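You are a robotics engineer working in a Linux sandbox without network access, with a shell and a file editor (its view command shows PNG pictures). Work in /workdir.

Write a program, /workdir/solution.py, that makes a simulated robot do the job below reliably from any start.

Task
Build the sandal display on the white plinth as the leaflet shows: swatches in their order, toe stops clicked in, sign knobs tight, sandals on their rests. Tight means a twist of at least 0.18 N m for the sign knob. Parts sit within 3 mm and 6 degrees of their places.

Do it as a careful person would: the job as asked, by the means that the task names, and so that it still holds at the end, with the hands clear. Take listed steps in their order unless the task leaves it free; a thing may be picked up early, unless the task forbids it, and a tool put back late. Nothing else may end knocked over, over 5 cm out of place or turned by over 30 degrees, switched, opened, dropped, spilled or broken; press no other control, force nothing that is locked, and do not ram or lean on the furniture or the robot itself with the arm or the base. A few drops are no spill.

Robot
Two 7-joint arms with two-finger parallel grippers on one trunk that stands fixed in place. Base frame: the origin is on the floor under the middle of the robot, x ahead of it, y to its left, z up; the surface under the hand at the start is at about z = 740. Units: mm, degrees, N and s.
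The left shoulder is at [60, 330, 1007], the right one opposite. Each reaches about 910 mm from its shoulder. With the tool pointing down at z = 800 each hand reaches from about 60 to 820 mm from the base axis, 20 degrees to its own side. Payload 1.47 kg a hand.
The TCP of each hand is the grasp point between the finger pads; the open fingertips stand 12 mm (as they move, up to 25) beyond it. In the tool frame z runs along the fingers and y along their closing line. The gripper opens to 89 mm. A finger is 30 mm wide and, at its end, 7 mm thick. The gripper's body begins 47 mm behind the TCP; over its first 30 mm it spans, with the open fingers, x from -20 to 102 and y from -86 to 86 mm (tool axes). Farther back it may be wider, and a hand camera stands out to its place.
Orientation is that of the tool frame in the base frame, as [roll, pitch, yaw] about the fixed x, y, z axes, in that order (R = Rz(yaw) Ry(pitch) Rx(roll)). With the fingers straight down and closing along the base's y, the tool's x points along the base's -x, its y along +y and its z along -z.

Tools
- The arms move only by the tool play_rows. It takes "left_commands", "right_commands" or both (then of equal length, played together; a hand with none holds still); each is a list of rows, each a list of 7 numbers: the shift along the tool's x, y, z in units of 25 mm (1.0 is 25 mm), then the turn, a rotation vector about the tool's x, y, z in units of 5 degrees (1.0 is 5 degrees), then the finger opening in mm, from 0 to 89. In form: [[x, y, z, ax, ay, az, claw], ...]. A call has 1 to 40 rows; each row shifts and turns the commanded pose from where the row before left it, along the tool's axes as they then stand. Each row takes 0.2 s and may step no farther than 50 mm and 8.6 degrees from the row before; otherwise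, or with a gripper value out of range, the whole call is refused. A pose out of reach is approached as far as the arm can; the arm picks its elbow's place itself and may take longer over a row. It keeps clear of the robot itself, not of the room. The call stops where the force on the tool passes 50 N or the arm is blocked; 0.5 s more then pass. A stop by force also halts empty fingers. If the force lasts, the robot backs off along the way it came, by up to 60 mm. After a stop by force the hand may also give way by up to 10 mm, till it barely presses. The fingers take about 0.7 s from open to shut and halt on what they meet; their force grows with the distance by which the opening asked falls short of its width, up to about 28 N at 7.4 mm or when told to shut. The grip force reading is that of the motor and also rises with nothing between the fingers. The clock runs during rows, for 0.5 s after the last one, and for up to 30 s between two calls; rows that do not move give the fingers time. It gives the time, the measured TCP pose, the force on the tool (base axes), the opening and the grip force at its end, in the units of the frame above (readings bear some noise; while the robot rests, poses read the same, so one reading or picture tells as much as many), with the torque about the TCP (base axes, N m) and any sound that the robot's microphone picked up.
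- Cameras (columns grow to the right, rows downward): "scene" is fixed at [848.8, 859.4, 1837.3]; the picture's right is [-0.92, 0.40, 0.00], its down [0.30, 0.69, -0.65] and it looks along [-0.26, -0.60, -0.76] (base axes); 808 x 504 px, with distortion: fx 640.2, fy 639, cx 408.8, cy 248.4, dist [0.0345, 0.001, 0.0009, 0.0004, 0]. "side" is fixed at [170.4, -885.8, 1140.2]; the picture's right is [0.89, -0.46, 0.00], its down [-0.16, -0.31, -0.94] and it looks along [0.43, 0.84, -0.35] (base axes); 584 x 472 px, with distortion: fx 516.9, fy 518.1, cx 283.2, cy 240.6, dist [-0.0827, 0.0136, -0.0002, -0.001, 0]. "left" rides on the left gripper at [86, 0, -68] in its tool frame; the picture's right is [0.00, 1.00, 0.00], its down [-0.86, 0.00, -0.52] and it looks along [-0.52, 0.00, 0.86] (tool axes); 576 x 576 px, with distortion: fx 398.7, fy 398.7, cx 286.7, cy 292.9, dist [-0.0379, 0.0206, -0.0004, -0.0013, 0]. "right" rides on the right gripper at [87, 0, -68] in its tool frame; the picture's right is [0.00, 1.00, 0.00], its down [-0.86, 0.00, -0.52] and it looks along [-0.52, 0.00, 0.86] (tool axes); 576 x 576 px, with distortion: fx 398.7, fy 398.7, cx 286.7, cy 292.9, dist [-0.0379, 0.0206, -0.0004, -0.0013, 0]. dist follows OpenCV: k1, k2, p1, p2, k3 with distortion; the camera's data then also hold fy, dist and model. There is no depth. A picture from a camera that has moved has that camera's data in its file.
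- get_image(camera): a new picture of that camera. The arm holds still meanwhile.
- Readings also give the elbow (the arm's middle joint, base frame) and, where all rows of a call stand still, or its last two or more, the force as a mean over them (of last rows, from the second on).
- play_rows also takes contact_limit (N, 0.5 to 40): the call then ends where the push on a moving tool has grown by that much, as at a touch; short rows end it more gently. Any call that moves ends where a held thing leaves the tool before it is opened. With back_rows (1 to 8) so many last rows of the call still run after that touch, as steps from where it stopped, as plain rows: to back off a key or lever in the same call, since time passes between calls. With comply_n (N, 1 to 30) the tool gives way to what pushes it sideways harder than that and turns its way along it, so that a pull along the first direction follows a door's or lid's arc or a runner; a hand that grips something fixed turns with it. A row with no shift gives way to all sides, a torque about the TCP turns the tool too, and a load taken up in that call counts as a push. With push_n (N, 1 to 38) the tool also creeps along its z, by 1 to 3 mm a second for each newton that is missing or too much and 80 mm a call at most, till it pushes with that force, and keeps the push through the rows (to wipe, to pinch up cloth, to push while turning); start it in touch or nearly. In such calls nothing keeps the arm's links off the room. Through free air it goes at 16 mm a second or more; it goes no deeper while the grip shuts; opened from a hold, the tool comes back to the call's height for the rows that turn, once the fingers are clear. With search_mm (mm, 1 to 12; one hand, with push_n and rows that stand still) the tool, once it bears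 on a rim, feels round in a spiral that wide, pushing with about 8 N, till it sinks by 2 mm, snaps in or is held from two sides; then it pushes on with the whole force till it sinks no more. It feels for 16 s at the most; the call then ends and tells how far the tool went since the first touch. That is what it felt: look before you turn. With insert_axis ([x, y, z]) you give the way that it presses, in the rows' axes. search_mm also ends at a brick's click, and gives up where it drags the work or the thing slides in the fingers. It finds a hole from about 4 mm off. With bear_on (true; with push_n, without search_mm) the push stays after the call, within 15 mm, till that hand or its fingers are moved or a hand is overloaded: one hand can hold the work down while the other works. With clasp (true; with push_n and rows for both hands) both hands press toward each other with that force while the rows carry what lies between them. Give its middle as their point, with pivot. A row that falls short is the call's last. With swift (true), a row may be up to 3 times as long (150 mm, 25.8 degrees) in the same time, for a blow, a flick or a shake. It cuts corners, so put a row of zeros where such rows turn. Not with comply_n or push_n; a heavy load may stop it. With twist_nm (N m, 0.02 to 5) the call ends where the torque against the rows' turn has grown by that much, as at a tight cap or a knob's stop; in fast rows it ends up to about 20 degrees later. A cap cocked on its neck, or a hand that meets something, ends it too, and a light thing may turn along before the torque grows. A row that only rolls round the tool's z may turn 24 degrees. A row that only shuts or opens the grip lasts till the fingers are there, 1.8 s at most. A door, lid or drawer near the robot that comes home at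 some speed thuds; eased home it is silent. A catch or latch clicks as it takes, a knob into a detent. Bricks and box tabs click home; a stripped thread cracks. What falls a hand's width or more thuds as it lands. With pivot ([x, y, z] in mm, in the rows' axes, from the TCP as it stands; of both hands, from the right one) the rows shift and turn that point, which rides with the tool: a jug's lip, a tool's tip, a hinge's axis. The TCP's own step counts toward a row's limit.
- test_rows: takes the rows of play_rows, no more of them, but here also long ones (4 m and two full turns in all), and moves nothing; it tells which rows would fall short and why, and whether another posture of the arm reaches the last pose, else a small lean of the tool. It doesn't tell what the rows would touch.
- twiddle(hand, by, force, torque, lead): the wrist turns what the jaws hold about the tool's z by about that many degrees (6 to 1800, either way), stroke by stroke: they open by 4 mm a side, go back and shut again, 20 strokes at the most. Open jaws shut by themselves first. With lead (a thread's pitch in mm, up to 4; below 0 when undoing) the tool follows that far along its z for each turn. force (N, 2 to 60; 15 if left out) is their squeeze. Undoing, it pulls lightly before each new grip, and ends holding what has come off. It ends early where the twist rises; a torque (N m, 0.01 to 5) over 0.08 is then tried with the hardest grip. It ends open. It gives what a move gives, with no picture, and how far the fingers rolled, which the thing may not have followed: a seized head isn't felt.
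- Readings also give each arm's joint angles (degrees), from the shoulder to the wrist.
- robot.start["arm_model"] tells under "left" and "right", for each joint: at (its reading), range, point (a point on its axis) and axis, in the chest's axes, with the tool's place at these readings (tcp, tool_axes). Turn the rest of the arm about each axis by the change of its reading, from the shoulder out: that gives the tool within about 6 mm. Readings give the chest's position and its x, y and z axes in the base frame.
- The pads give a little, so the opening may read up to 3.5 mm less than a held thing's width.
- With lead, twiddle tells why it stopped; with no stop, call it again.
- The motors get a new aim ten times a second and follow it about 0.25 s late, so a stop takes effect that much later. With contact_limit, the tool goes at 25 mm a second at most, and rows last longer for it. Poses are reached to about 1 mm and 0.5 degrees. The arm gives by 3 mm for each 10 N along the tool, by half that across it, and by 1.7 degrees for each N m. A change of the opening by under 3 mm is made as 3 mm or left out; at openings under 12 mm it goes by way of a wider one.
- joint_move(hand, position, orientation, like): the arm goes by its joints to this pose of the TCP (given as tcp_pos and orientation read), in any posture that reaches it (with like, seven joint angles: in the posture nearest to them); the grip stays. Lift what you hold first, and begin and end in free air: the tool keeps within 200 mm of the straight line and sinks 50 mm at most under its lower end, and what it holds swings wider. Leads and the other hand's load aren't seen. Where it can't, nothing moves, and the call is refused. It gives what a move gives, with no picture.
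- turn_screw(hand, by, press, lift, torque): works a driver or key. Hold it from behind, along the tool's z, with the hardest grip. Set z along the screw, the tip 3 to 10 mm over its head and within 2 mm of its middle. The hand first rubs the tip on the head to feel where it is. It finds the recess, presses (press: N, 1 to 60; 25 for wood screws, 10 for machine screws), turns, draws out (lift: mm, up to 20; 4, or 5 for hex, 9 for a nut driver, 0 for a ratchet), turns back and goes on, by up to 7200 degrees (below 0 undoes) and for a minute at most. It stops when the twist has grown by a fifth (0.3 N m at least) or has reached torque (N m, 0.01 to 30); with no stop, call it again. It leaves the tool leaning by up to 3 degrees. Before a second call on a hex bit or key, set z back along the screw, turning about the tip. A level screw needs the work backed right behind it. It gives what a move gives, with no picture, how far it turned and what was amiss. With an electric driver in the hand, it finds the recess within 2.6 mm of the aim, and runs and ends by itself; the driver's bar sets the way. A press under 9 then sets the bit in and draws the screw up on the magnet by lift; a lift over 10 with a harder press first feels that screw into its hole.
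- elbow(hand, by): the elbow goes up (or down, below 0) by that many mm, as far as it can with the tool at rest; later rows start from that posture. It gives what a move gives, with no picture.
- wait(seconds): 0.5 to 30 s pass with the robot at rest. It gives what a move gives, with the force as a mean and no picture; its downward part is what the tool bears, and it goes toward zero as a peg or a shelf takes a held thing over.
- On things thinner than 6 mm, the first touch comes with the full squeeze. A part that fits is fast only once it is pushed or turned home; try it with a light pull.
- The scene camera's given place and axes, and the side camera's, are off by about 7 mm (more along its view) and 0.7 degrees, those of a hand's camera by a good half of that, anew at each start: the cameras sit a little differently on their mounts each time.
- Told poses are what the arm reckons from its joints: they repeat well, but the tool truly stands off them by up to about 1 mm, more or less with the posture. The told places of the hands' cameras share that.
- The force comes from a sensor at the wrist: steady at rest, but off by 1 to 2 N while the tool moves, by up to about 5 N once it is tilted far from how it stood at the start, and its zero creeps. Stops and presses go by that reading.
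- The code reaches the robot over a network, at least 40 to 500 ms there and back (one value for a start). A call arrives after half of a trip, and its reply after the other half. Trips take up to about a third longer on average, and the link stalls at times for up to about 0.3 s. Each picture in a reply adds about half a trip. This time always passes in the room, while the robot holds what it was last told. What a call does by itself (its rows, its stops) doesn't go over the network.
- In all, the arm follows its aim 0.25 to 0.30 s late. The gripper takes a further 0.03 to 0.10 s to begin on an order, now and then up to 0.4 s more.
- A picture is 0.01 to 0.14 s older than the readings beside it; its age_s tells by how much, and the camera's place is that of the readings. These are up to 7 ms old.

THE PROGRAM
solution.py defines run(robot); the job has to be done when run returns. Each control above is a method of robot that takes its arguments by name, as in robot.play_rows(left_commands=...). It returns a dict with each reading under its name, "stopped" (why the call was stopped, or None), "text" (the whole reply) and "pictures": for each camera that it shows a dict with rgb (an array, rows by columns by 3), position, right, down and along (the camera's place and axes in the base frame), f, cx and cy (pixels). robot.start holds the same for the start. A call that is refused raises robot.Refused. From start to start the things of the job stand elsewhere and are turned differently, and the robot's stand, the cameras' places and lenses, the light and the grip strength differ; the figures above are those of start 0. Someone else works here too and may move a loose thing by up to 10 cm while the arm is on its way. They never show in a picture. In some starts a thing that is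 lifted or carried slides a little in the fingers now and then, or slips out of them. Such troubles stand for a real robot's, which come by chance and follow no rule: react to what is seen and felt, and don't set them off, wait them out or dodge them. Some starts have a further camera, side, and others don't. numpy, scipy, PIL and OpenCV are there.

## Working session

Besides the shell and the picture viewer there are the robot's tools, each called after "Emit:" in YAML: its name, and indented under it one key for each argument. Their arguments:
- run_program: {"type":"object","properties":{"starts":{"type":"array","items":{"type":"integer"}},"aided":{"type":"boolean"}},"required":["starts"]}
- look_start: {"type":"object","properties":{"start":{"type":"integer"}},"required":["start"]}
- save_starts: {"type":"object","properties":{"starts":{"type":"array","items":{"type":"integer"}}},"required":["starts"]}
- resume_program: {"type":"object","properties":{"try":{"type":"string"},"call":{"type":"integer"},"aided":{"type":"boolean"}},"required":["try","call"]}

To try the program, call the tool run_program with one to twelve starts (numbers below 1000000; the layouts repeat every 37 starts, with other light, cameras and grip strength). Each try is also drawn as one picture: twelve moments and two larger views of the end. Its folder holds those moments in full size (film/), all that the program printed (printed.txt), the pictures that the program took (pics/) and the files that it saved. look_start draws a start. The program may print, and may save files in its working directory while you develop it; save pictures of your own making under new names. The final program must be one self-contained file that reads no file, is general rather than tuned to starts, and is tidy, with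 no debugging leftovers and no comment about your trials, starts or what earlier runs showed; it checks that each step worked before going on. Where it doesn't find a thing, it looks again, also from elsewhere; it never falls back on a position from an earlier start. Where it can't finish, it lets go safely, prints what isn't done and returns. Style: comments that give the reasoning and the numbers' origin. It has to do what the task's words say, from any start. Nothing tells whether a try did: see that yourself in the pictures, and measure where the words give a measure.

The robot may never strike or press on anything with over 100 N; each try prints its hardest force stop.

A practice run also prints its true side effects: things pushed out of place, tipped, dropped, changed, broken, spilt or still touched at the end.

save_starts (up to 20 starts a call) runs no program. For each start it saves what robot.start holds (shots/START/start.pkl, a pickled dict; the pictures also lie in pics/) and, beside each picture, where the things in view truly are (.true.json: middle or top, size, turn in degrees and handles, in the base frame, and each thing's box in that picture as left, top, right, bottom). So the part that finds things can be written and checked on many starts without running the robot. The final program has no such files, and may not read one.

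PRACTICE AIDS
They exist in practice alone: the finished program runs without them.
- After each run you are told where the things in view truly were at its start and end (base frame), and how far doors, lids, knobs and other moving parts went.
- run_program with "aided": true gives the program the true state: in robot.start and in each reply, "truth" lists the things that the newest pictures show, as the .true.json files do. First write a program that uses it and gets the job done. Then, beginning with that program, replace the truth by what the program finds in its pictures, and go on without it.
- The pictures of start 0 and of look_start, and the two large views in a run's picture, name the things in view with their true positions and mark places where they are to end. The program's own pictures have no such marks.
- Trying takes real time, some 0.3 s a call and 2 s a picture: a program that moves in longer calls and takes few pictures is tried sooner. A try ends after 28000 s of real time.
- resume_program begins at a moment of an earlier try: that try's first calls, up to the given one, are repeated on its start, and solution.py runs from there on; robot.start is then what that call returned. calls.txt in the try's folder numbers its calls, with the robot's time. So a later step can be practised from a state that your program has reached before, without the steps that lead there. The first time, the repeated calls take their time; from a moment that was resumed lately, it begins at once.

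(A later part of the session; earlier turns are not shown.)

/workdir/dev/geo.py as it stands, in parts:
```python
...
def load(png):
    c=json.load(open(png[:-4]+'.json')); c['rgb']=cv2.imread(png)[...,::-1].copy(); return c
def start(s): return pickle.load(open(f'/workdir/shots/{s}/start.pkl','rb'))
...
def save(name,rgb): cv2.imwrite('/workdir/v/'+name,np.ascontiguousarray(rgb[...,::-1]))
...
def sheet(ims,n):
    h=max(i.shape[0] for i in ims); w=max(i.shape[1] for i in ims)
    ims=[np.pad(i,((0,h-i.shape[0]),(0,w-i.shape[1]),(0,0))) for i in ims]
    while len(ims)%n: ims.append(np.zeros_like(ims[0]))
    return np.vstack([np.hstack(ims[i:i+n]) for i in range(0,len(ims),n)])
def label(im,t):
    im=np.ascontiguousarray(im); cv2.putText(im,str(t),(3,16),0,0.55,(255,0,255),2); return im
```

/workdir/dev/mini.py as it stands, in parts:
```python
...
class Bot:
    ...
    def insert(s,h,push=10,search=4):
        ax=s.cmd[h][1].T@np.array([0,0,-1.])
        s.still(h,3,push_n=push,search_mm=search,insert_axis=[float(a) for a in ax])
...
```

View /workdir/v/a.png

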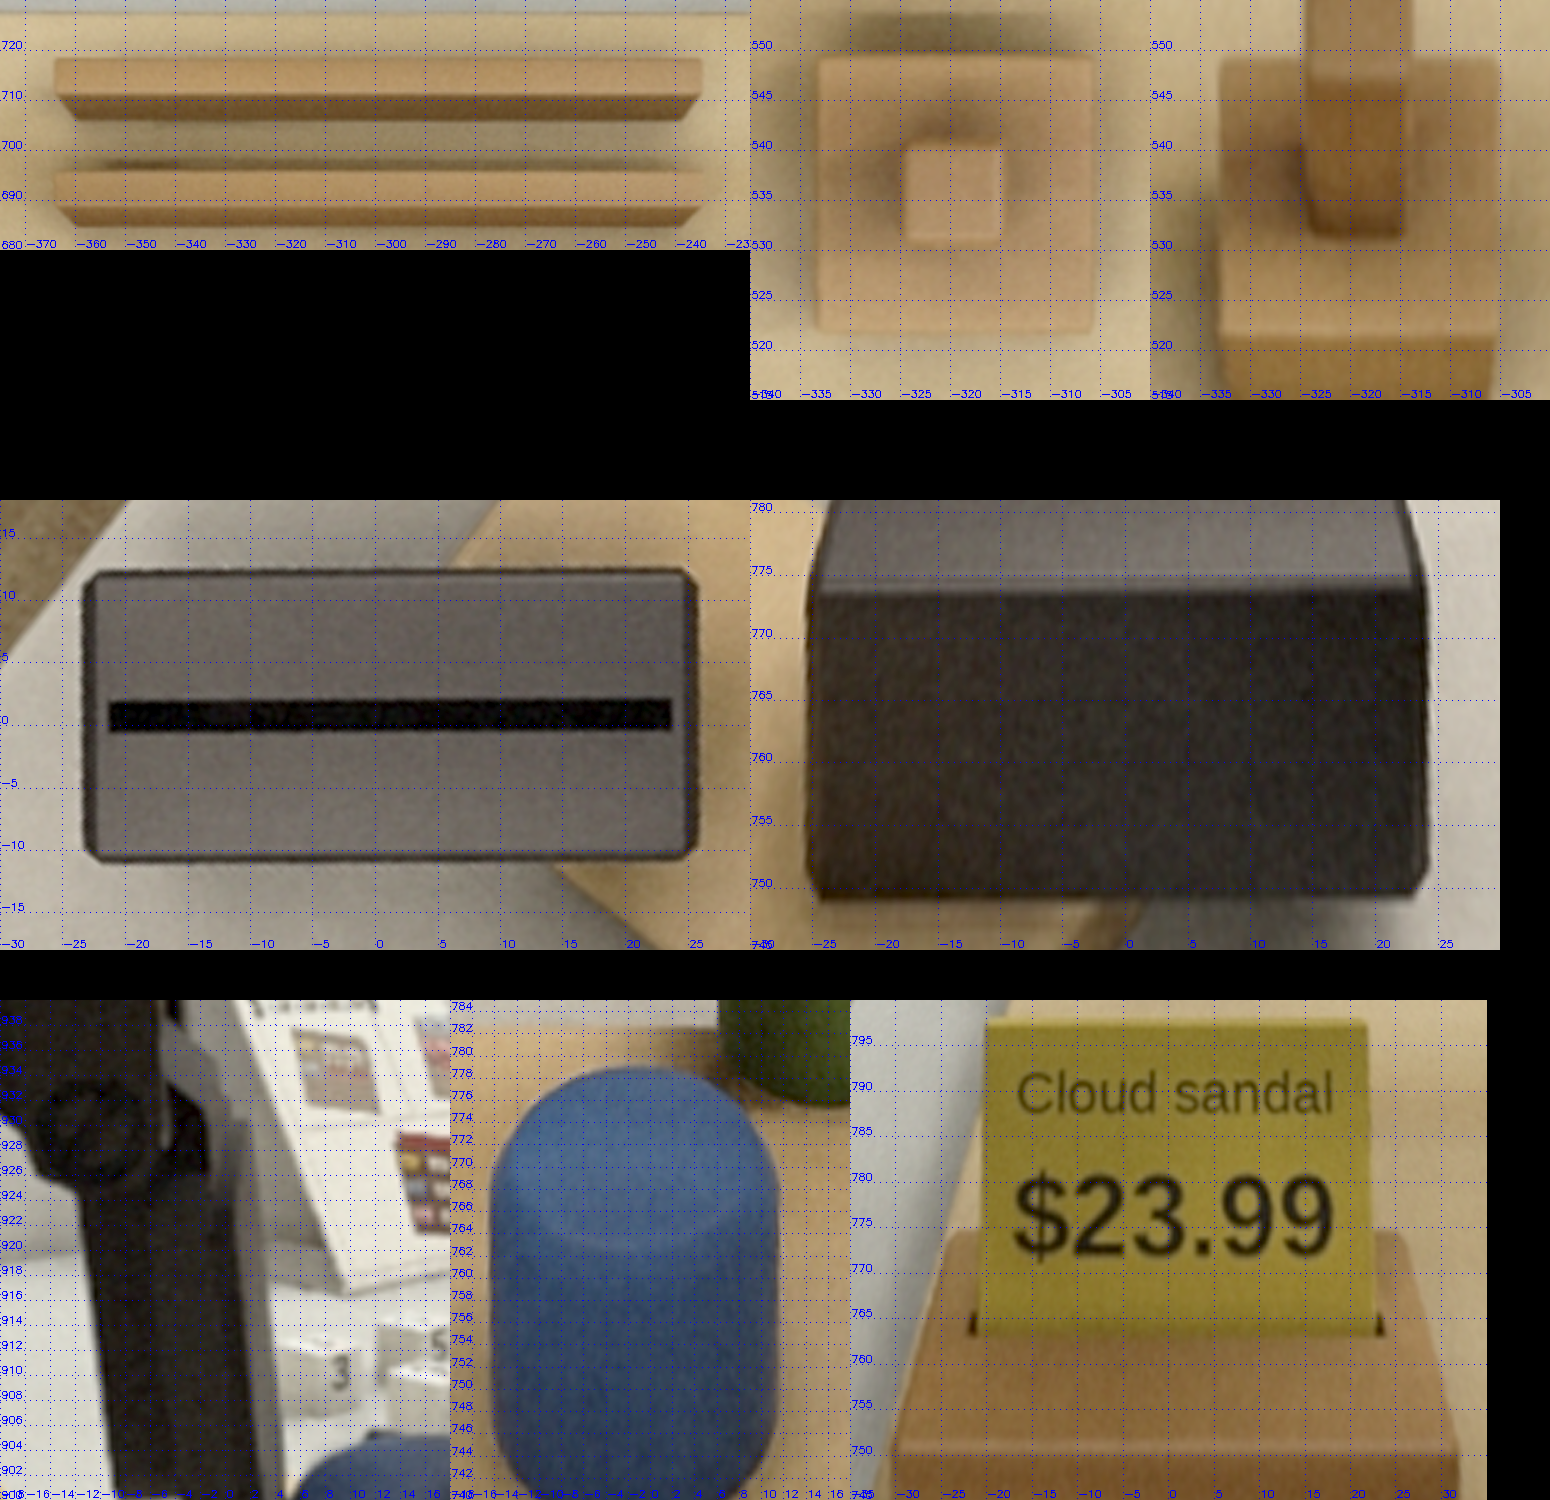

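```bash
cd /workdir; ls; ls dev runs; cat dev/geo.py; cat dev/mini.py
```

```text
dev
pics
runs
shots
solution.py
start0
v
dev:
ba.py
exp.py
geo.py
meas.py
mini.py

runs:
003_start0
004_start0
005_start0
006_start0
007_start0
008_start0
009_start0
010_start0
011_start0
012_start0
013_start0
014_start0
015_start0
016_start0
017_start0
018_start0
019_start0
020_start0
import numpy as np, cv2, json, pickle, glob
from scipy.spatial.transform import Rotation as Rot
def camR(c): return np.array([c['right'],c['down'],c['along']],float)
def K(c): return np.array([[c['f'],0,c['cx']],[0,c.get('fy',c['f']),c['cy']],[0,0,1.]])
def proj(c,P):
    P=np.atleast_2d(np.asarray(P,float)); q=(P-np.array(c['position']))@camR(c).T
    x=q[:,0]/q[:,2]; y=q[:,1]/q[:,2]; k1,k2,p1,p2,k3=c.get('dist',[0]*5); r=x*x+y*y
    s=1+k1*r+k2*r*r+k3*r**3
    xd=x*s+2*p1*x*y+p2*(r+2*x*x); yd=y*s+p1*(r+2*y*y)+2*p2*x*y
    return np.c_[xd*c['f']+c['cx'],yd*c.get('fy',c['f'])+c['cy']]
def ray(c,uv):
    uv=np.atleast_2d(np.asarray(uv,float))
    n=cv2.undistortPoints(uv[:,None],K(c),np.array(c.get('dist',[0]*5),float))[:,0]
    d=np.c_[n,np.ones(len(n))]@camR(c); return d/np.linalg.norm(d,axis=1,keepdims=True)
def onz(c,uv,z):
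    d=ray(c,uv); p=np.array(c['position']); return p+d*((z-p[2])/d[:,2])[:,None]
def tri(obs):
    A=np.zeros((3,3)); b=np.zeros(3)
    for c,uv in obs:
        d=ray(c,uv)[0]; M=np.eye(3)-np.outer(d,d); A+=M; b+=M@np.array(c['position'])
    return np.linalg.solve(A,b)
def load(png):
    c=json.load(open(png[:-4]+'.json')); c['rgb']=cv2.imread(png)[...,::-1].copy(); return c
def start(s): return pickle.load(open(f'/workdir/shots/{s}/start.pkl','rb'))
def ortho(c,x0,x1,y0,y1,z,res=1.0):
    "top view, +x up, +y left"
    xs=np.arange(x1,x0,-res); ys=np.arange(y1,y0,-res)
    X,Y=np.meshgrid(xs,ys,indexing='ij'); uv=proj(c,np.c_[X.ravel(),Y.ravel(),np.full(X.size,z)]).astype(np.float32)
    return cv2.remap(c['rgb'],uv[:,0].reshape(X.shape),uv[:,1].reshape(X.shape),cv2.INTER_CUBIC)
def save(name,rgb): cv2.imwrite('/workdir/v/'+name,np.ascontiguousarray(rgb[...,::-1]))
def truth(s,cam='scene'): return json.load(open(f'/workdir/shots/{s}/pics/000_{cam}.true.json'))['things']
def off(s):
    p=[x for x in truth(s) if x['name']=='short post'][0]['centre']; return p[0]-565,p[1]-405
def sheet(ims,n):
    h=max(i.shape[0] for i in ims); w=max(i.shape[1] for i in ims)
    ims=[np.pad(i,((0,h-i.shape[0]),(0,w-i.shape[1]),(0,0))) for i in ims]
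    while len(ims)%n: ims.append(np.zeros_like(ims[0]))
    return np.vstack([np.hstack(ims[i:i+n]) for i in range(0,len(ims),n)])
def label(im,t):
    im=np.ascontiguousarray(im); cv2.putText(im,str(t),(3,16),0,0.55,(255,0,255),2); return im
import numpy as np, time
from scipy.spatial.transform import Rotation as Rot
DOWN=np.diag([-1.,1,-1])
def ori(yaw=0,pitch=0,roll=0):
    return Rot.from_euler('z',yaw,degrees=True).as_matrix()@Rot.from_euler('y',-pitch,degrees=True).as_matrix()@Rot.from_euler('x',roll,degrees=True).as_matrix()@DOWN
np.set_printoptions(suppress=True,precision=2)
class Bot:
    verbose=False
    def __init__(s,robot):
        s.r=robot; s.last=robot.start; s.g={h:(89 if robot.start[h+'_gripper_width']>85 else 0) for h in ('left','right')}
        s.cmd={h:s.pose(h) for h in s.g}
    def pose(s,h):
        return np.array(s.last[h+'_tcp_pos'],float),Rot.from_euler('xyz',s.last[h+'_orientation'],degrees=True).as_matrix()
    def rows(s,h,p,R,g,step=40,rs=8):
        p0,R0=s.cmd[h]; p=np.array(p,float); R=R0 if R is None else R
        rv=Rot.from_matrix(R0.T@R).as_rotvec(); n=max(1,int(np.ceil(max(np.linalg.norm(p-p0)/step,np.degrees(np.linalg.norm(rv))/rs))))
        out=[]; Rc=R0; dR=Rot.from_rotvec(rv/n).as_matrix()
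        for i in range(n):
            out.append(list(Rc.T@(p-p0)/n/25)+list(np.degrees(rv)/n/5)+[g]); Rc=Rc@dR
        return [[float(v) for v in r] for r in out]
    def rep(s,h,tag):
        l=s.last
        extra=[x for x in l['text'].split('\n') if not x.startswith(('t:','left_','right_','chest','left joints','right joints','stop'))]
        print(h[0],tag,'at',l[h+'_tcp_pos'],l[h+'_orientation'],'F',l[h+'_contact_force'],'T',l[h+'_ft_torque'],'w',l[h+'_gripper_width'],'t',l['t'],(l['stopped'] or '')[14:90],extra or '')
    def move(s,h,p,R=None,g=None,step=40,**kw):
        if g is not None: s.g[h]=g
        R=s.cmd[h][1] if R is None else R
        rows=s.rows(h,p,R,s.g[h],step)
        for i in range(0,len(rows),40):
            s.last=s.r.play_rows(**{h+'_commands':rows[i:i+40]},**kw)
            if s.last['stopped']: break
        q,Q=s.pose(h)
        s.cmd[h]=(np.array(p,float),R)
        if s.last['stopped'] or np.linalg.norm(q-p)>4 : s.cmd[h]=(q,Q)
        if s.last['stopped'] or kw or s.verbose or 'reach' in s.last['text']: s.rep(h,'to '+str(np.round(p,1)))
        return s.last
    def rel(s,h,d,**kw): return s.move(h,s.cmd[h][0]+np.array(d,float),**kw)
    def grip(s,h,g):
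        s.g[h]=g; s.last=s.r.play_rows(**{h+'_commands':[[0,0,0,0,0,0,g]]*2}); s.rep(h,'grip %g'%g)
    def still(s,h,n=2,**kw):
        s.last=s.r.play_rows(**{h+'_commands':[[0,0,0,0,0,0,s.g[h]]]*n},**kw); kw and s.rep(h,'still '+str({k:v for k,v in kw.items() if k!='insert_axis'}))
        if kw: s.cmd[h]=s.pose(h)
    def pic(s,h):
        r=s.r.get_image(camera=h); s.truth=r.get('truth'); return r['pictures'][h]
    def look(s,h,P,d,yaw=0,pitch=0,roll=0,up=None):
        R=ori(yaw,pitch,roll); cam=np.array(P,float)-d*R@np.array([-.52,0,.855]); p=cam-R@np.array([86,0,-68.])
        if up:
            c=s.cmd[h][0]; s.move(h,[c[0],c[1],max(up,c[2])]); s.move(h,[p[0],p[1],max(up,p[2])],R)
        s.move(h,p,R); s.still(h,1); return s.pic(h)
    def show(s,*keys):
        t=s.last.get('truth') or []
        for x in t:
            if any(k in x['name'] for k in keys): print('   TRUE',x['name'],x['centre'],x['yaw'],x['tilt'],x['foot_top_z'])
    def exact(s,h,p,R=None,tol=0.9,n=2,**kw):
        "move, then correct the command by what the reading misses"
        s.move(h,p,R,**kw); R=s.cmd[h][1]
        for i in range(n):
            q,Q=s.pose(h)
            if i and np.linalg.norm(q-p)<tol: break
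            if i==0: s.still(h,1); q,Q=s.pose(h)
            if np.linalg.norm(q-p)<tol: break
            s.cmd[h]=(q,Q); s.move(h,p,R)
    def hop(s,h,p,R=None,up=1000,g=None):
        c=s.cmd[h][0]
        if c[2]<up-1: s.move(h,[c[0],c[1],up])
        s.move(h,[p[0],p[1],max(up,p[2])],R,g=g); s.exact(h,p,R)
    def touch(s,h,d,lim=3,step=2):
        return s.rel(h,d,step=step,contact_limit=lim)
    def insert(s,h,push=10,search=4):
        ax=s.cmd[h][1].T@np.array([0,0,-1.])
        s.still(h,3,push_n=push,search_mm=search,insert_axis=[float(a) for a in ax])
    def both(s,d,n=2,**kw):
        "d: hand -> base shift"
        rows={}
        for h,v in d.items():
            p,R=s.cmd[h]; v=np.array(v,float); rows[h+'_commands']=[[float(a) for a in R.T@v/n/25]+[0,0,0,s.g[h]]]*n+[[0,0,0,0,0,0,s.g[h]]]*2; s.cmd[h]=(p+v,R)
        s.last=s.r.play_rows(**rows,**kw)
        for h in d: s.rep(h,'both')
```

```bash
cd /workdir; cat dev/ba.py dev/meas.py; ls shots/0 shots/0/pics; cat shots/0/pics/*scene.true.json | head -c 5000
```

```text
from geo import *
from scipy.optimize import least_squares
import sys,os
def corrected(c,m):
    "m: rotvec(3, rad, camera axes) + shift(3, camera axes)"
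    R=camR(c); R=Rot.from_matrix(R).as_matrix(); R2=Rot.from_rotvec(m[:3]).as_matrix()@R
    d=dict(c); d['right'],d['down'],d['along']=R2; d['position']=np.array(c['position'])+R.T@m[3:]; return d
def calib(cams):
    sift=cv2.SIFT_create(1500,contrastThreshold=0.02); F=[]
    for c in cams:
        g=cv2.cvtColor(c['rgb'],cv2.COLOR_RGB2GRAY); k,d=sift.detectAndCompute(g,None)
        uv=np.array([p.pt for p in k]); n=cv2.undistortPoints(uv[:,None]-0.25,K(c),np.array(c['dist'],float))[:,0]
        F.append((np.c_[n,np.ones(len(n))],d))
    bf=cv2.BFMatcher(); pairs=[]
    def res(i,j,a,b,m):
        ci,cj=corrected(cams[i],m),corrected(cams[j],m); A=a@camR(ci); B=b@camR(cj); t=cj['position']-ci['position']
        n1=np.cross(t,A); n2=np.cross(t,B); e=(n1*B).sum(1)
        return e/np.sqrt((n1**2).sum(1)+(n2**2).sum(1))*398.7
    for i in range(len(cams)):
        for j in range(i+1,len(cams)):
            if np.linalg.norm(np.array(cams[i]['position'])-cams[j]['position'])<20: continue
            M=[m for m,n in bf.knnMatch(F[i][1],F[j][1],k=2) if m.distance<0.7*n.distance]
            if len(M)<8: continue
            a=F[i][0][[m.queryIdx for m in M]]; b=F[j][0][[m.trainIdx for m in M]]
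            ok=(np.abs(res(i,j,a,b,np.zeros(6)))<14)&(np.linalg.norm(a-b,axis=1)>0.01)
            if ok.sum()>=8: pairs.append((i,j,a[ok][:60],b[ok][:60]))
    m=np.zeros(6)
    for fs in (3,0.7):
        r=least_squares(lambda m:np.concatenate([res(i,j,a,b,m) for i,j,a,b in pairs]),m,loss='cauchy',f_scale=fs,x_scale=[.002]*3+[1]*3); m=r.x
    print(len(pairs),len(r.fun),np.median(np.abs(r.fun)),np.degrees(m[:3]).round(2),m[3:].round(2))
    return m
if __name__=='__main__':
    R=sys.argv[1]; out={}
    for h in ('left','right'):
        fs=sorted(glob.glob(R+'/pics/*_'+h+'.png'))[1:]; out[h]=calib([load(f) for f in fs])
    pickle.dump(out,open(R+'/mount.pkl','wb'))
from ba import *
class Run:
    def __init__(s,R,mount=None):
        s.R=glob.glob(f'/workdir/runs/{R}*')[0]; s.m=pickle.load(open(glob.glob(f'/workdir/runs/{mount or R}*')[0]+'/mount.pkl','rb'))
    def __call__(s,n):
        f=glob.glob(s.R+'/pics/%03d_*.png'%n)[0]; h=f[:-4].split('_')[-1]; c=load(f)
        return corrected(c,s.m[h]) if h in s.m else c
def plane(c,o,u,v,ru,rv,res=0.1,grid=5):
    "image of the plane o+a*u+b*v ; a to the right, b up"
    a=np.arange(ru[0],ru[1],res); b=np.arange(rv[1],rv[0],-res); A,B=np.meshgrid(a,b)
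    P=np.array(o,float)+A.reshape(-1,1)*np.array(u,float)+B.reshape(-1,1)*np.array(v,float); uv=proj(c,P).astype(np.float32)
    im=cv2.remap(c['rgb'],uv[:,0].reshape(A.shape),uv[:,1].reshape(A.shape),cv2.INTER_CUBIC)
    im=np.ascontiguousarray((np.clip(im/255.,0,1)**0.7*255).astype(np.uint8))
    for t in np.arange(np.ceil(ru[0]/grid)*grid,ru[1],grid):
        x=int(round((t-ru[0])/res)); im[::6,x:x+1]=(0,0,255); cv2.putText(im,'%g'%t,(x+1,im.shape[0]-3),0,0.35,(0,0,255),1)
    for t in np.arange(np.ceil(rv[0]/grid)*grid,rv[1],grid):
        y=int(round((rv[1]-t)/res)); im[y:y+1,::6]=(0,0,255); cv2.putText(im,'%g'%t,(1,y-2),0,0.35,(0,0,255),1)
    return im
def top(c,x,y,z,r=20,res=0.1,grid=5): return plane(c,[0,0,z],[0,1,0],[1,0,0],(y-r,y+r),(x-r,x+r),res,grid)
def sweep(r,ns,x,y,rad,zs):
    cs=[r(n) for n in ns]; out=[]
    for z in zs:
        G=[]
        for c in cs:
            g=cv2.cvtColor(ortho(c,x-rad,x+rad,y-rad,y+rad,z,0.3),cv2.COLOR_RGB2GRAY).astype(np.float32); g=np.log(g+10)
            m=cv2.GaussianBlur(g,(0,0),1); m-=m.mean(); G.append(m/np.linalg.norm(m))
        out.append(np.linalg.norm(sum(G))/len(G))
    return float(zs[np.argmax(out)]),round(float(max(out)),2)
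def dark(c,P,w=14):
    u=proj(c,P)[0]; x,y=int(u[0]),int(u[1]); g=c['rgb'][y-w:y+w,x-w:x+w].astype(float).sum(2); t=(g.min()+np.median(g))/2
    m=np.clip(t-g,0,None)>0; ys,xs=np.nonzero(m); return np.array([xs.mean()+x-w,ys.mean()+y-w])
shots/0:
pics
start.pkl

shots/0/pics:
000_left.json
000_left.png
000_left.true.json
000_right.json
000_right.png
000_right.true.json
000_scene.json
000_scene.png
000_scene.true.json
000_side.json
000_side.png
000_side.true.json
{"time_s": 0.0, "things": [{"name": "yellow leather swatch", "centre": [748.0, -318.0, 756.0], "size": [26.0, 26.0, 24.0], "yaw": -67.0, "tilt": 27, "foot_top_z": [737.0, 775.0], "box": [239, 184, 253, 197]}, {"name": "black leather swatch", "centre": [697.0, -458.0, 756.0], "size": [26.0, 26.0, 24.0], "yaw": -175.0, "tilt": 28, "foot_top_z": [739.0, 774.0], "box": [245, 144, 258, 155]}, {"name": "green leather swatch", "centre": [729.0, -259.0, 761.0], "size": [26.0, 26.0, 24.0], "yaw": 122.0, "tilt": 0, "foot_top_z": [749.0, 773.0], "box": [254, 196, 266, 210]}, {"name": "red leather swatch", "centre": [661.0, -412.0, 761.0], "size": [26.0, 26.0, 24.0], "yaw": -15.0, "tilt": 0, "foot_top_z": [749.0, 773.0], "box": [263, 149, 276, 162]}, {"name": "blue leather swatch", "centre": [680.0, -236.0, 761.0], "size": [26.0, 26.0, 24.0], "yaw": 175.0, "tilt": 0, "foot_top_z": [749.0, 773.0], "box": [276, 196, 289, 210]}, {"name": "ticket holder", "centre": [380.0, -443.0, 762.0], "size": [50.0, 24.0, 26.0], "yaw": -142.0, "tilt": 0, "foot_top_z": [749.0, 775.0], "box": [360, 109, 377, 129]}, {"name": "display ticket", "centre": [403.0, 402.0, 773.0], "size": [44.0, 2.0, 42.0], "yaw": -90.0, "tilt": 3, "foot_top_z": [752.0, 794.0], "box": [519, 363, 534, 391]}, {"name": "short post", "centre": [565.0, 405.0, 787.0], "size":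 [16.0, 16.0, 73.0], "yaw": 90.0, "tilt": 0, "foot_top_z": [751.0, 824.0], "box": [443, 396, 456, 418]}, {"name": "shoe rest", "centre": [514.0, 320.0, 781.0], "size": [240.0, 54.0, 47.0], "yaw": -180.0, "tilt": 3, "foot_top_z": [751.0, 810.0], "box": [393, 338, 510, 389]}, {"name": "sign pole", "centre": [620.0, 405.0, 853.0], "size": [12.0, 12.0, 205.0], "yaw": 90.0, "tilt": 0, "foot_top_z": [751.0, 956.0], "box": [417, 371, 427, 429]}, {"name": "chalk two-strap sandal", "centre": [515.0, 216.0, 774.0], "size": [230.0, 78.0, 51.0], "yaw": -180.0, "tilt": 0, "foot_top_z": [749.0, 800.0], "box": [375, 297, 479, 355]}, {"name": "long post", "centre": [565.0, -415.0, 802.0], "size": [16.0, 16.0, 103.0], "yaw": 90.0, "tilt": 0, "foot_top_z": [751.0, 854.0], "box": [298, 114, 309, 144]}, {"name": "shoe rest", "centre": [514.0, -330.0, 781.0], "size": [240.0, 54.0, 47.0], "yaw": -180.0, "tilt": 3, "foot_top_z": [751.0, 810.0], "box": [286, 142, 381, 167]}, {"name": "sign pole", "centre": [620.0, -415.0, 853.0], "size": [12.0, 12.0, 205.0], "yaw": 90.0, "tilt": 0, "foot_top_z": [751.0, 956.0], "box": [271, 84, 287, 150]}, {"name": "chalk two-strap sandal", "centre": [515.0, -225.0, 774.0], "size": [230.0, 78.0, 51.0], "yaw": -180.0, "tilt": 0, "foot_top_z": [749.0, 800.0], "box": [304, 166, 396, 207]}, {"name": "display sign", "centre": [703.0, 300.0, 777.0], "size": [264.0, 14.0, 56.0], "yaw": -90.0, "tilt": 0, "foot_top_z": [749.0, 805.0], "box": [327, 326, 388, 463]}]}
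```

View /workdir/start0/pics/000_scene.png

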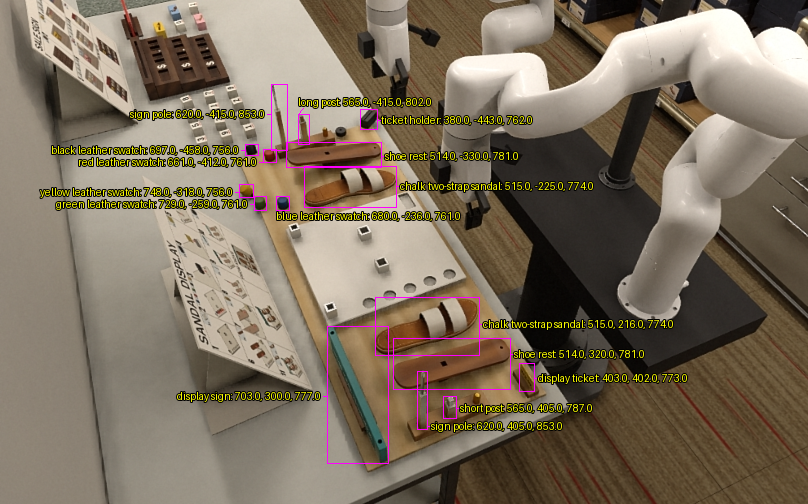

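```bash
cd /workdir; ls v | head -100; ls runs/005_start0/pics | head -80; python -c "
import sys; sys.path.insert(0,'dev')
from geo import *
s=start(0); print(s.keys()); print(s['arm_model']); print({k:v for k,v in s['pictures']['left'].items() if k!='rgb'})
"; python -c "import cv2,scipy,numpy;print(cv2.__version__,scipy.__version__,numpy.__version__)"; nproc; free -g
```

```text
a.png
b.png
left.png
right.png
s0_left.png
s0_right.png
s0_scene.png
s0_side.png
000_left.json
000_left.png
000_right.json
000_right.png
000_scene.json
000_scene.png
000_side.json
000_side.png
004_left.json
004_left.png
008_left.json
008_left.png
011_left.json
011_left.png
015_left.json
015_left.png
018_left.json
018_left.png
022_left.json
022_left.png
025_left.json
025_left.png
029_left.json
029_left.png
032_left.json
032_left.png
036_left.json
036_left.png
039_left.json
039_left.png
043_left.json
043_left.png
050_left.json
050_left.png
056_left.json
056_left.png
062_left.json
062_left.png
068_left.json
068_left.png
074_left.json
074_left.png
080_left.json
080_left.png
087_left.json
087_left.png
092_left.json
092_left.png
094_left.json
094_left.png
096_left.json
096_left.png
099_left.json
099_left.png
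102_right.json
102_right.png
106_right.json
106_right.png
109_right.json
109_right.png
113_right.json
113_right.png
116_right.json
116_right.png
120_right.json
120_right.png
123_right.json
123_right.png
127_right.json
127_right.png
130_right.json
130_right.png
134_right.json
134_right.png
137_right.json
137_right.png
141_right.json
141_right.png
147_right.json
147_right.png
dict_keys(['stopped', 'text', 't', 'left_tcp_pos', 'left_orientation', 'left_contact_force', 'left_ft_torque', 'left_gripper_width', 'left_finger_force', 'left_joint angles', 'left_elbow', 'right_tcp_pos', 'right_orientation', 'right_contact_force', 'right_ft_torque', 'right_gripper_width', 'right_finger_force', 'right_joint angles', 'right_elbow', 'chest position', 'chest axes', 'pictures', 'arm_model'])
{'left': {'at': [39.63, -13.43, -13.79, 121.47, -3.35, 71.62, -152.72], 'range': [[-175.0, 175.0], [-116.0, 118.0], [-175.0, 175.0], [-3.0, 181.0], [-175.0, 175.0], [-95.0, 178.0], [-175.0, 175.0]], 'point': [[60.0, 330.0, 0.0], [60.0, 330.0, 0.0], [7.6, 373.4, 285.0], [53.8, 351.4, 296.8], [366.5, 195.4, 262.2], [366.5, 195.4, 262.2], [434.0, 160.6, 165.2]], 'axis': [[0.0, 0.0, -1.0], [0.6378, 0.7702, 0.0], [0.1789, -0.1481, -0.9727], [0.4409, 0.8959, -0.0553], [-0.8436, 0.4346, 0.3154], [0.458, 0.8889, 0.0], [0.0001, -0.0001, 1.0]], 'slides': [False, False, False, False, False, False, False], 'tcp': [434.0, 160.6, 15.4], 'tool_axes': [[-1.0, -0.0003, 0.0001], [-0.0003, 1.0, 0.0001], [-0.0001, 0.0001, -1.0]]}, 'right': {'at': [84.59, -24.65, -49.71, 115.33, -18.8, 81.58, -139.57], 'range': [[-175.0, 175.0], [-116.0, 118.0], [-175.0, 175.0], [-3.0, 181.0], [-175.0, 175.0], [-95.0, 178.0], [-175.0, 175.0]], 'point': [[60.0, -330.0, 0.0], [60.0, -330.0, 0.0], [48.5, -451.6, 266.3], [91.3, -424.7, 280.5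], [373.5, -217.1, 303.3], [373.5, -217.1, 303.3], [431.5, -167.8, 206.4]], 'axis': [[0.0, 0.0, 1.0], [-0.9955, 0.0943, 0.0], [-0.0393, -0.4151, 0.9089], [-0.5784, 0.7512, 0.3181], [0.7533, 0.6415, -0.1452], [-0.6484, 0.7613, -0.0009], [0.0015, 0.0001, -1.0]], 'slides': [False, False, False, False, False, False, False], 'tcp': [431.7, -167.7, 56.6], 'tool_axes': [[-1.0, 0.0001, -0.0015], [0.0001, 1.0, 0.0001], [0.0015, 0.0001, -1.0]]}}
{'position': array([ 347.2,  159.8, 1090.5]), 'right': array([7.e-04, 1.e+00, 6.e-04]), 'down': array([ 0.8556, -0.0009,  0.5178]), 'along': array([ 5.178e-01,  1.000e-04, -8.556e-01]), 'f': 398.7, 'cx': 286.7, 'cy': 292.9, 'fy': 398.7, 'dist': array([-0.0379,  0.0206, -0.0004, -0.0013,  0.    ]), 'model': 'radial', 'age_s': 0.094}
4.12.0 1.16.1 2.3.5
2
               total        used        free      shared  buff/cache   available
Mem:               3           0           3           0           0           3
Swap:              0           0           0
```

```bash
cd /workdir; python -c "
import sys; sys.path.insert(0,'dev')
from geo import *
fs=sorted(glob.glob('runs/005_start0/pics/*_left.png'))[1:]+sorted(glob.glob('runs/005_start0/pics/*_right.png'))[1:]
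print(len(fs))
ims=[label(cv2.resize(load(f)['rgb'],(256,256),interpolation=cv2.INTER_AREA),f.split('/')[-1][:-4]) for f in fs]
save('a.png',sheet(ims,7))
"
```

```text
47
```

View /workdir/v/a.png

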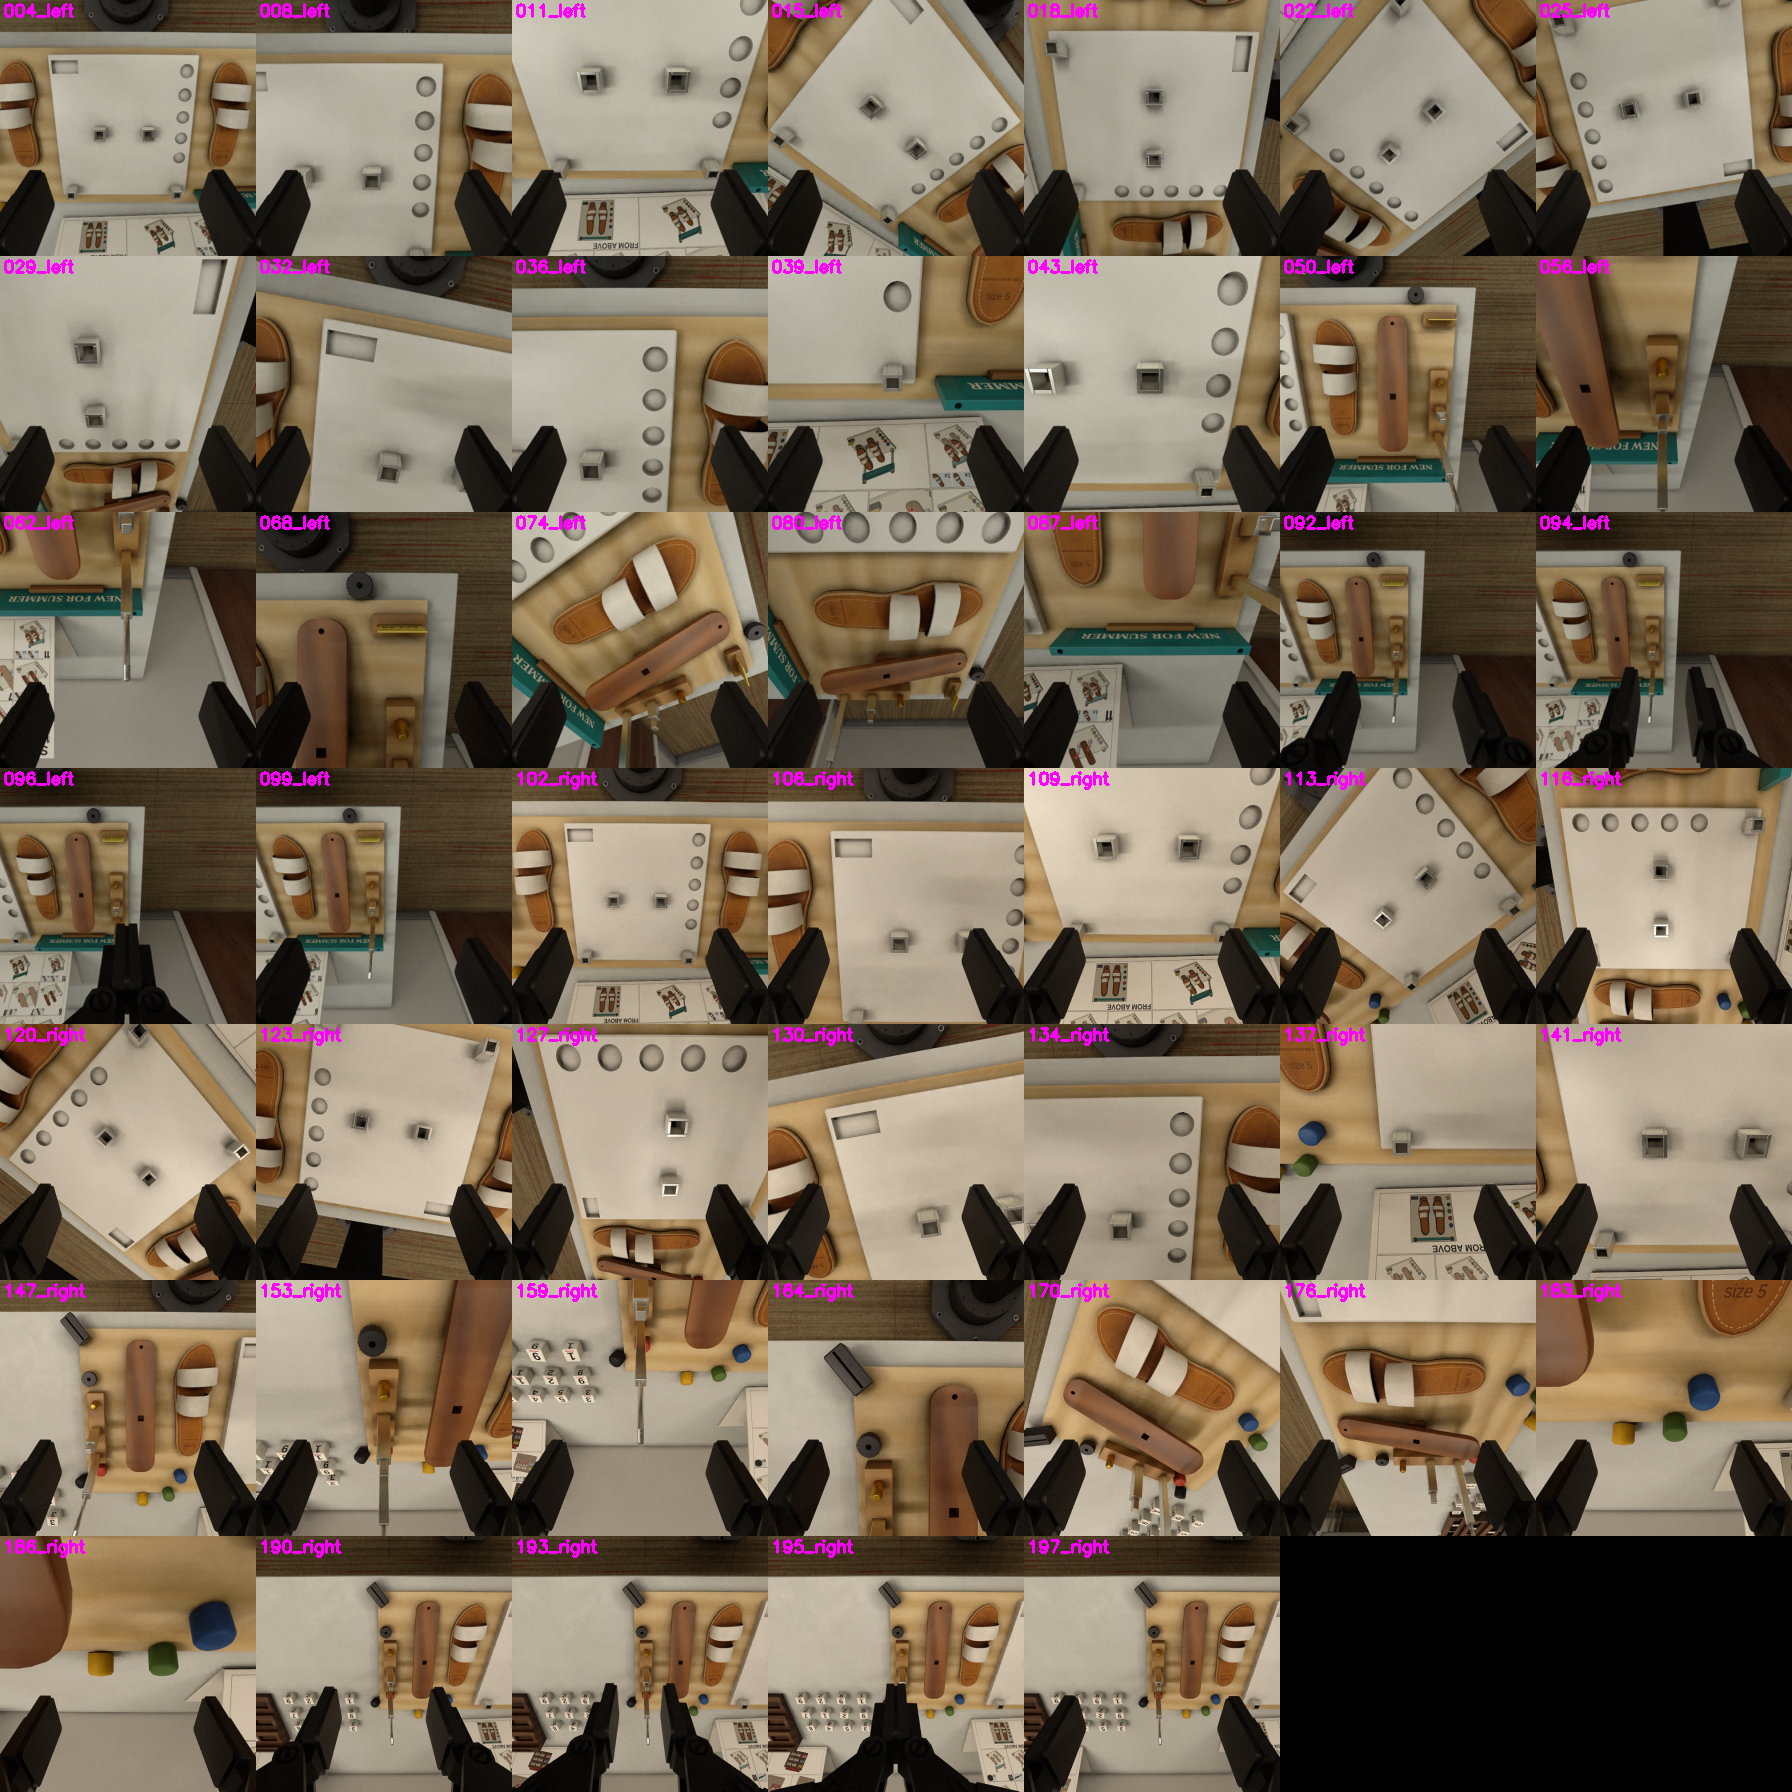

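```bash
cd /workdir; ls runs/004_start0/pics runs/003_start0/pics | head -60; ls pics | head
```

```text
runs/003_start0/pics:
000_left.json
000_left.png
000_right.json
000_right.png
000_scene.json
000_scene.png
000_side.json
000_side.png
004_left.json
004_left.png
006_left.json
006_left.png
008_left.json
008_left.png
011_left.json
011_left.png
013_left.json
013_left.png
015_left.json
015_left.png
016_scene.json
016_scene.png
019_left.json
019_left.png
022_left.json
022_left.png
024_left.json
024_left.png
026_left.json
026_left.png
030_left.json
030_left.png
033_left.json
033_left.png
035_left.json
035_left.png
037_right.json
037_right.png
040_right.json
040_right.png

runs/004_start0/pics:
000_left.json
000_left.png
000_right.json
000_right.png
000_scene.json
000_scene.png
000_side.json
000_side.png
027_left.json
027_left.png
```

```bash
cd /workdir; python -c "
import sys; sys.path.insert(0,'dev')
from geo import *
fs=sorted(glob.glob('runs/003_start0/pics/*_left.png'))[1:]+sorted(glob.glob('runs/003_start0/pics/*_right.png'))[1:]+sorted(glob.glob('runs/004_start0/pics/*_left.png'))[1:]+sorted(glob.glob('runs/004_start0/pics/*_right.png'))[1:]
print(len(fs))
ims=[label(cv2.resize(load(f)['rgb'][::-1,::-1],(200,200),interpolation=cv2.INTER_AREA),f.split('/')[1][:3]+f.split('/')[-1][:-4]) for f in fs]
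save('a.png',sheet(ims,7))
"
```

```text
16
```

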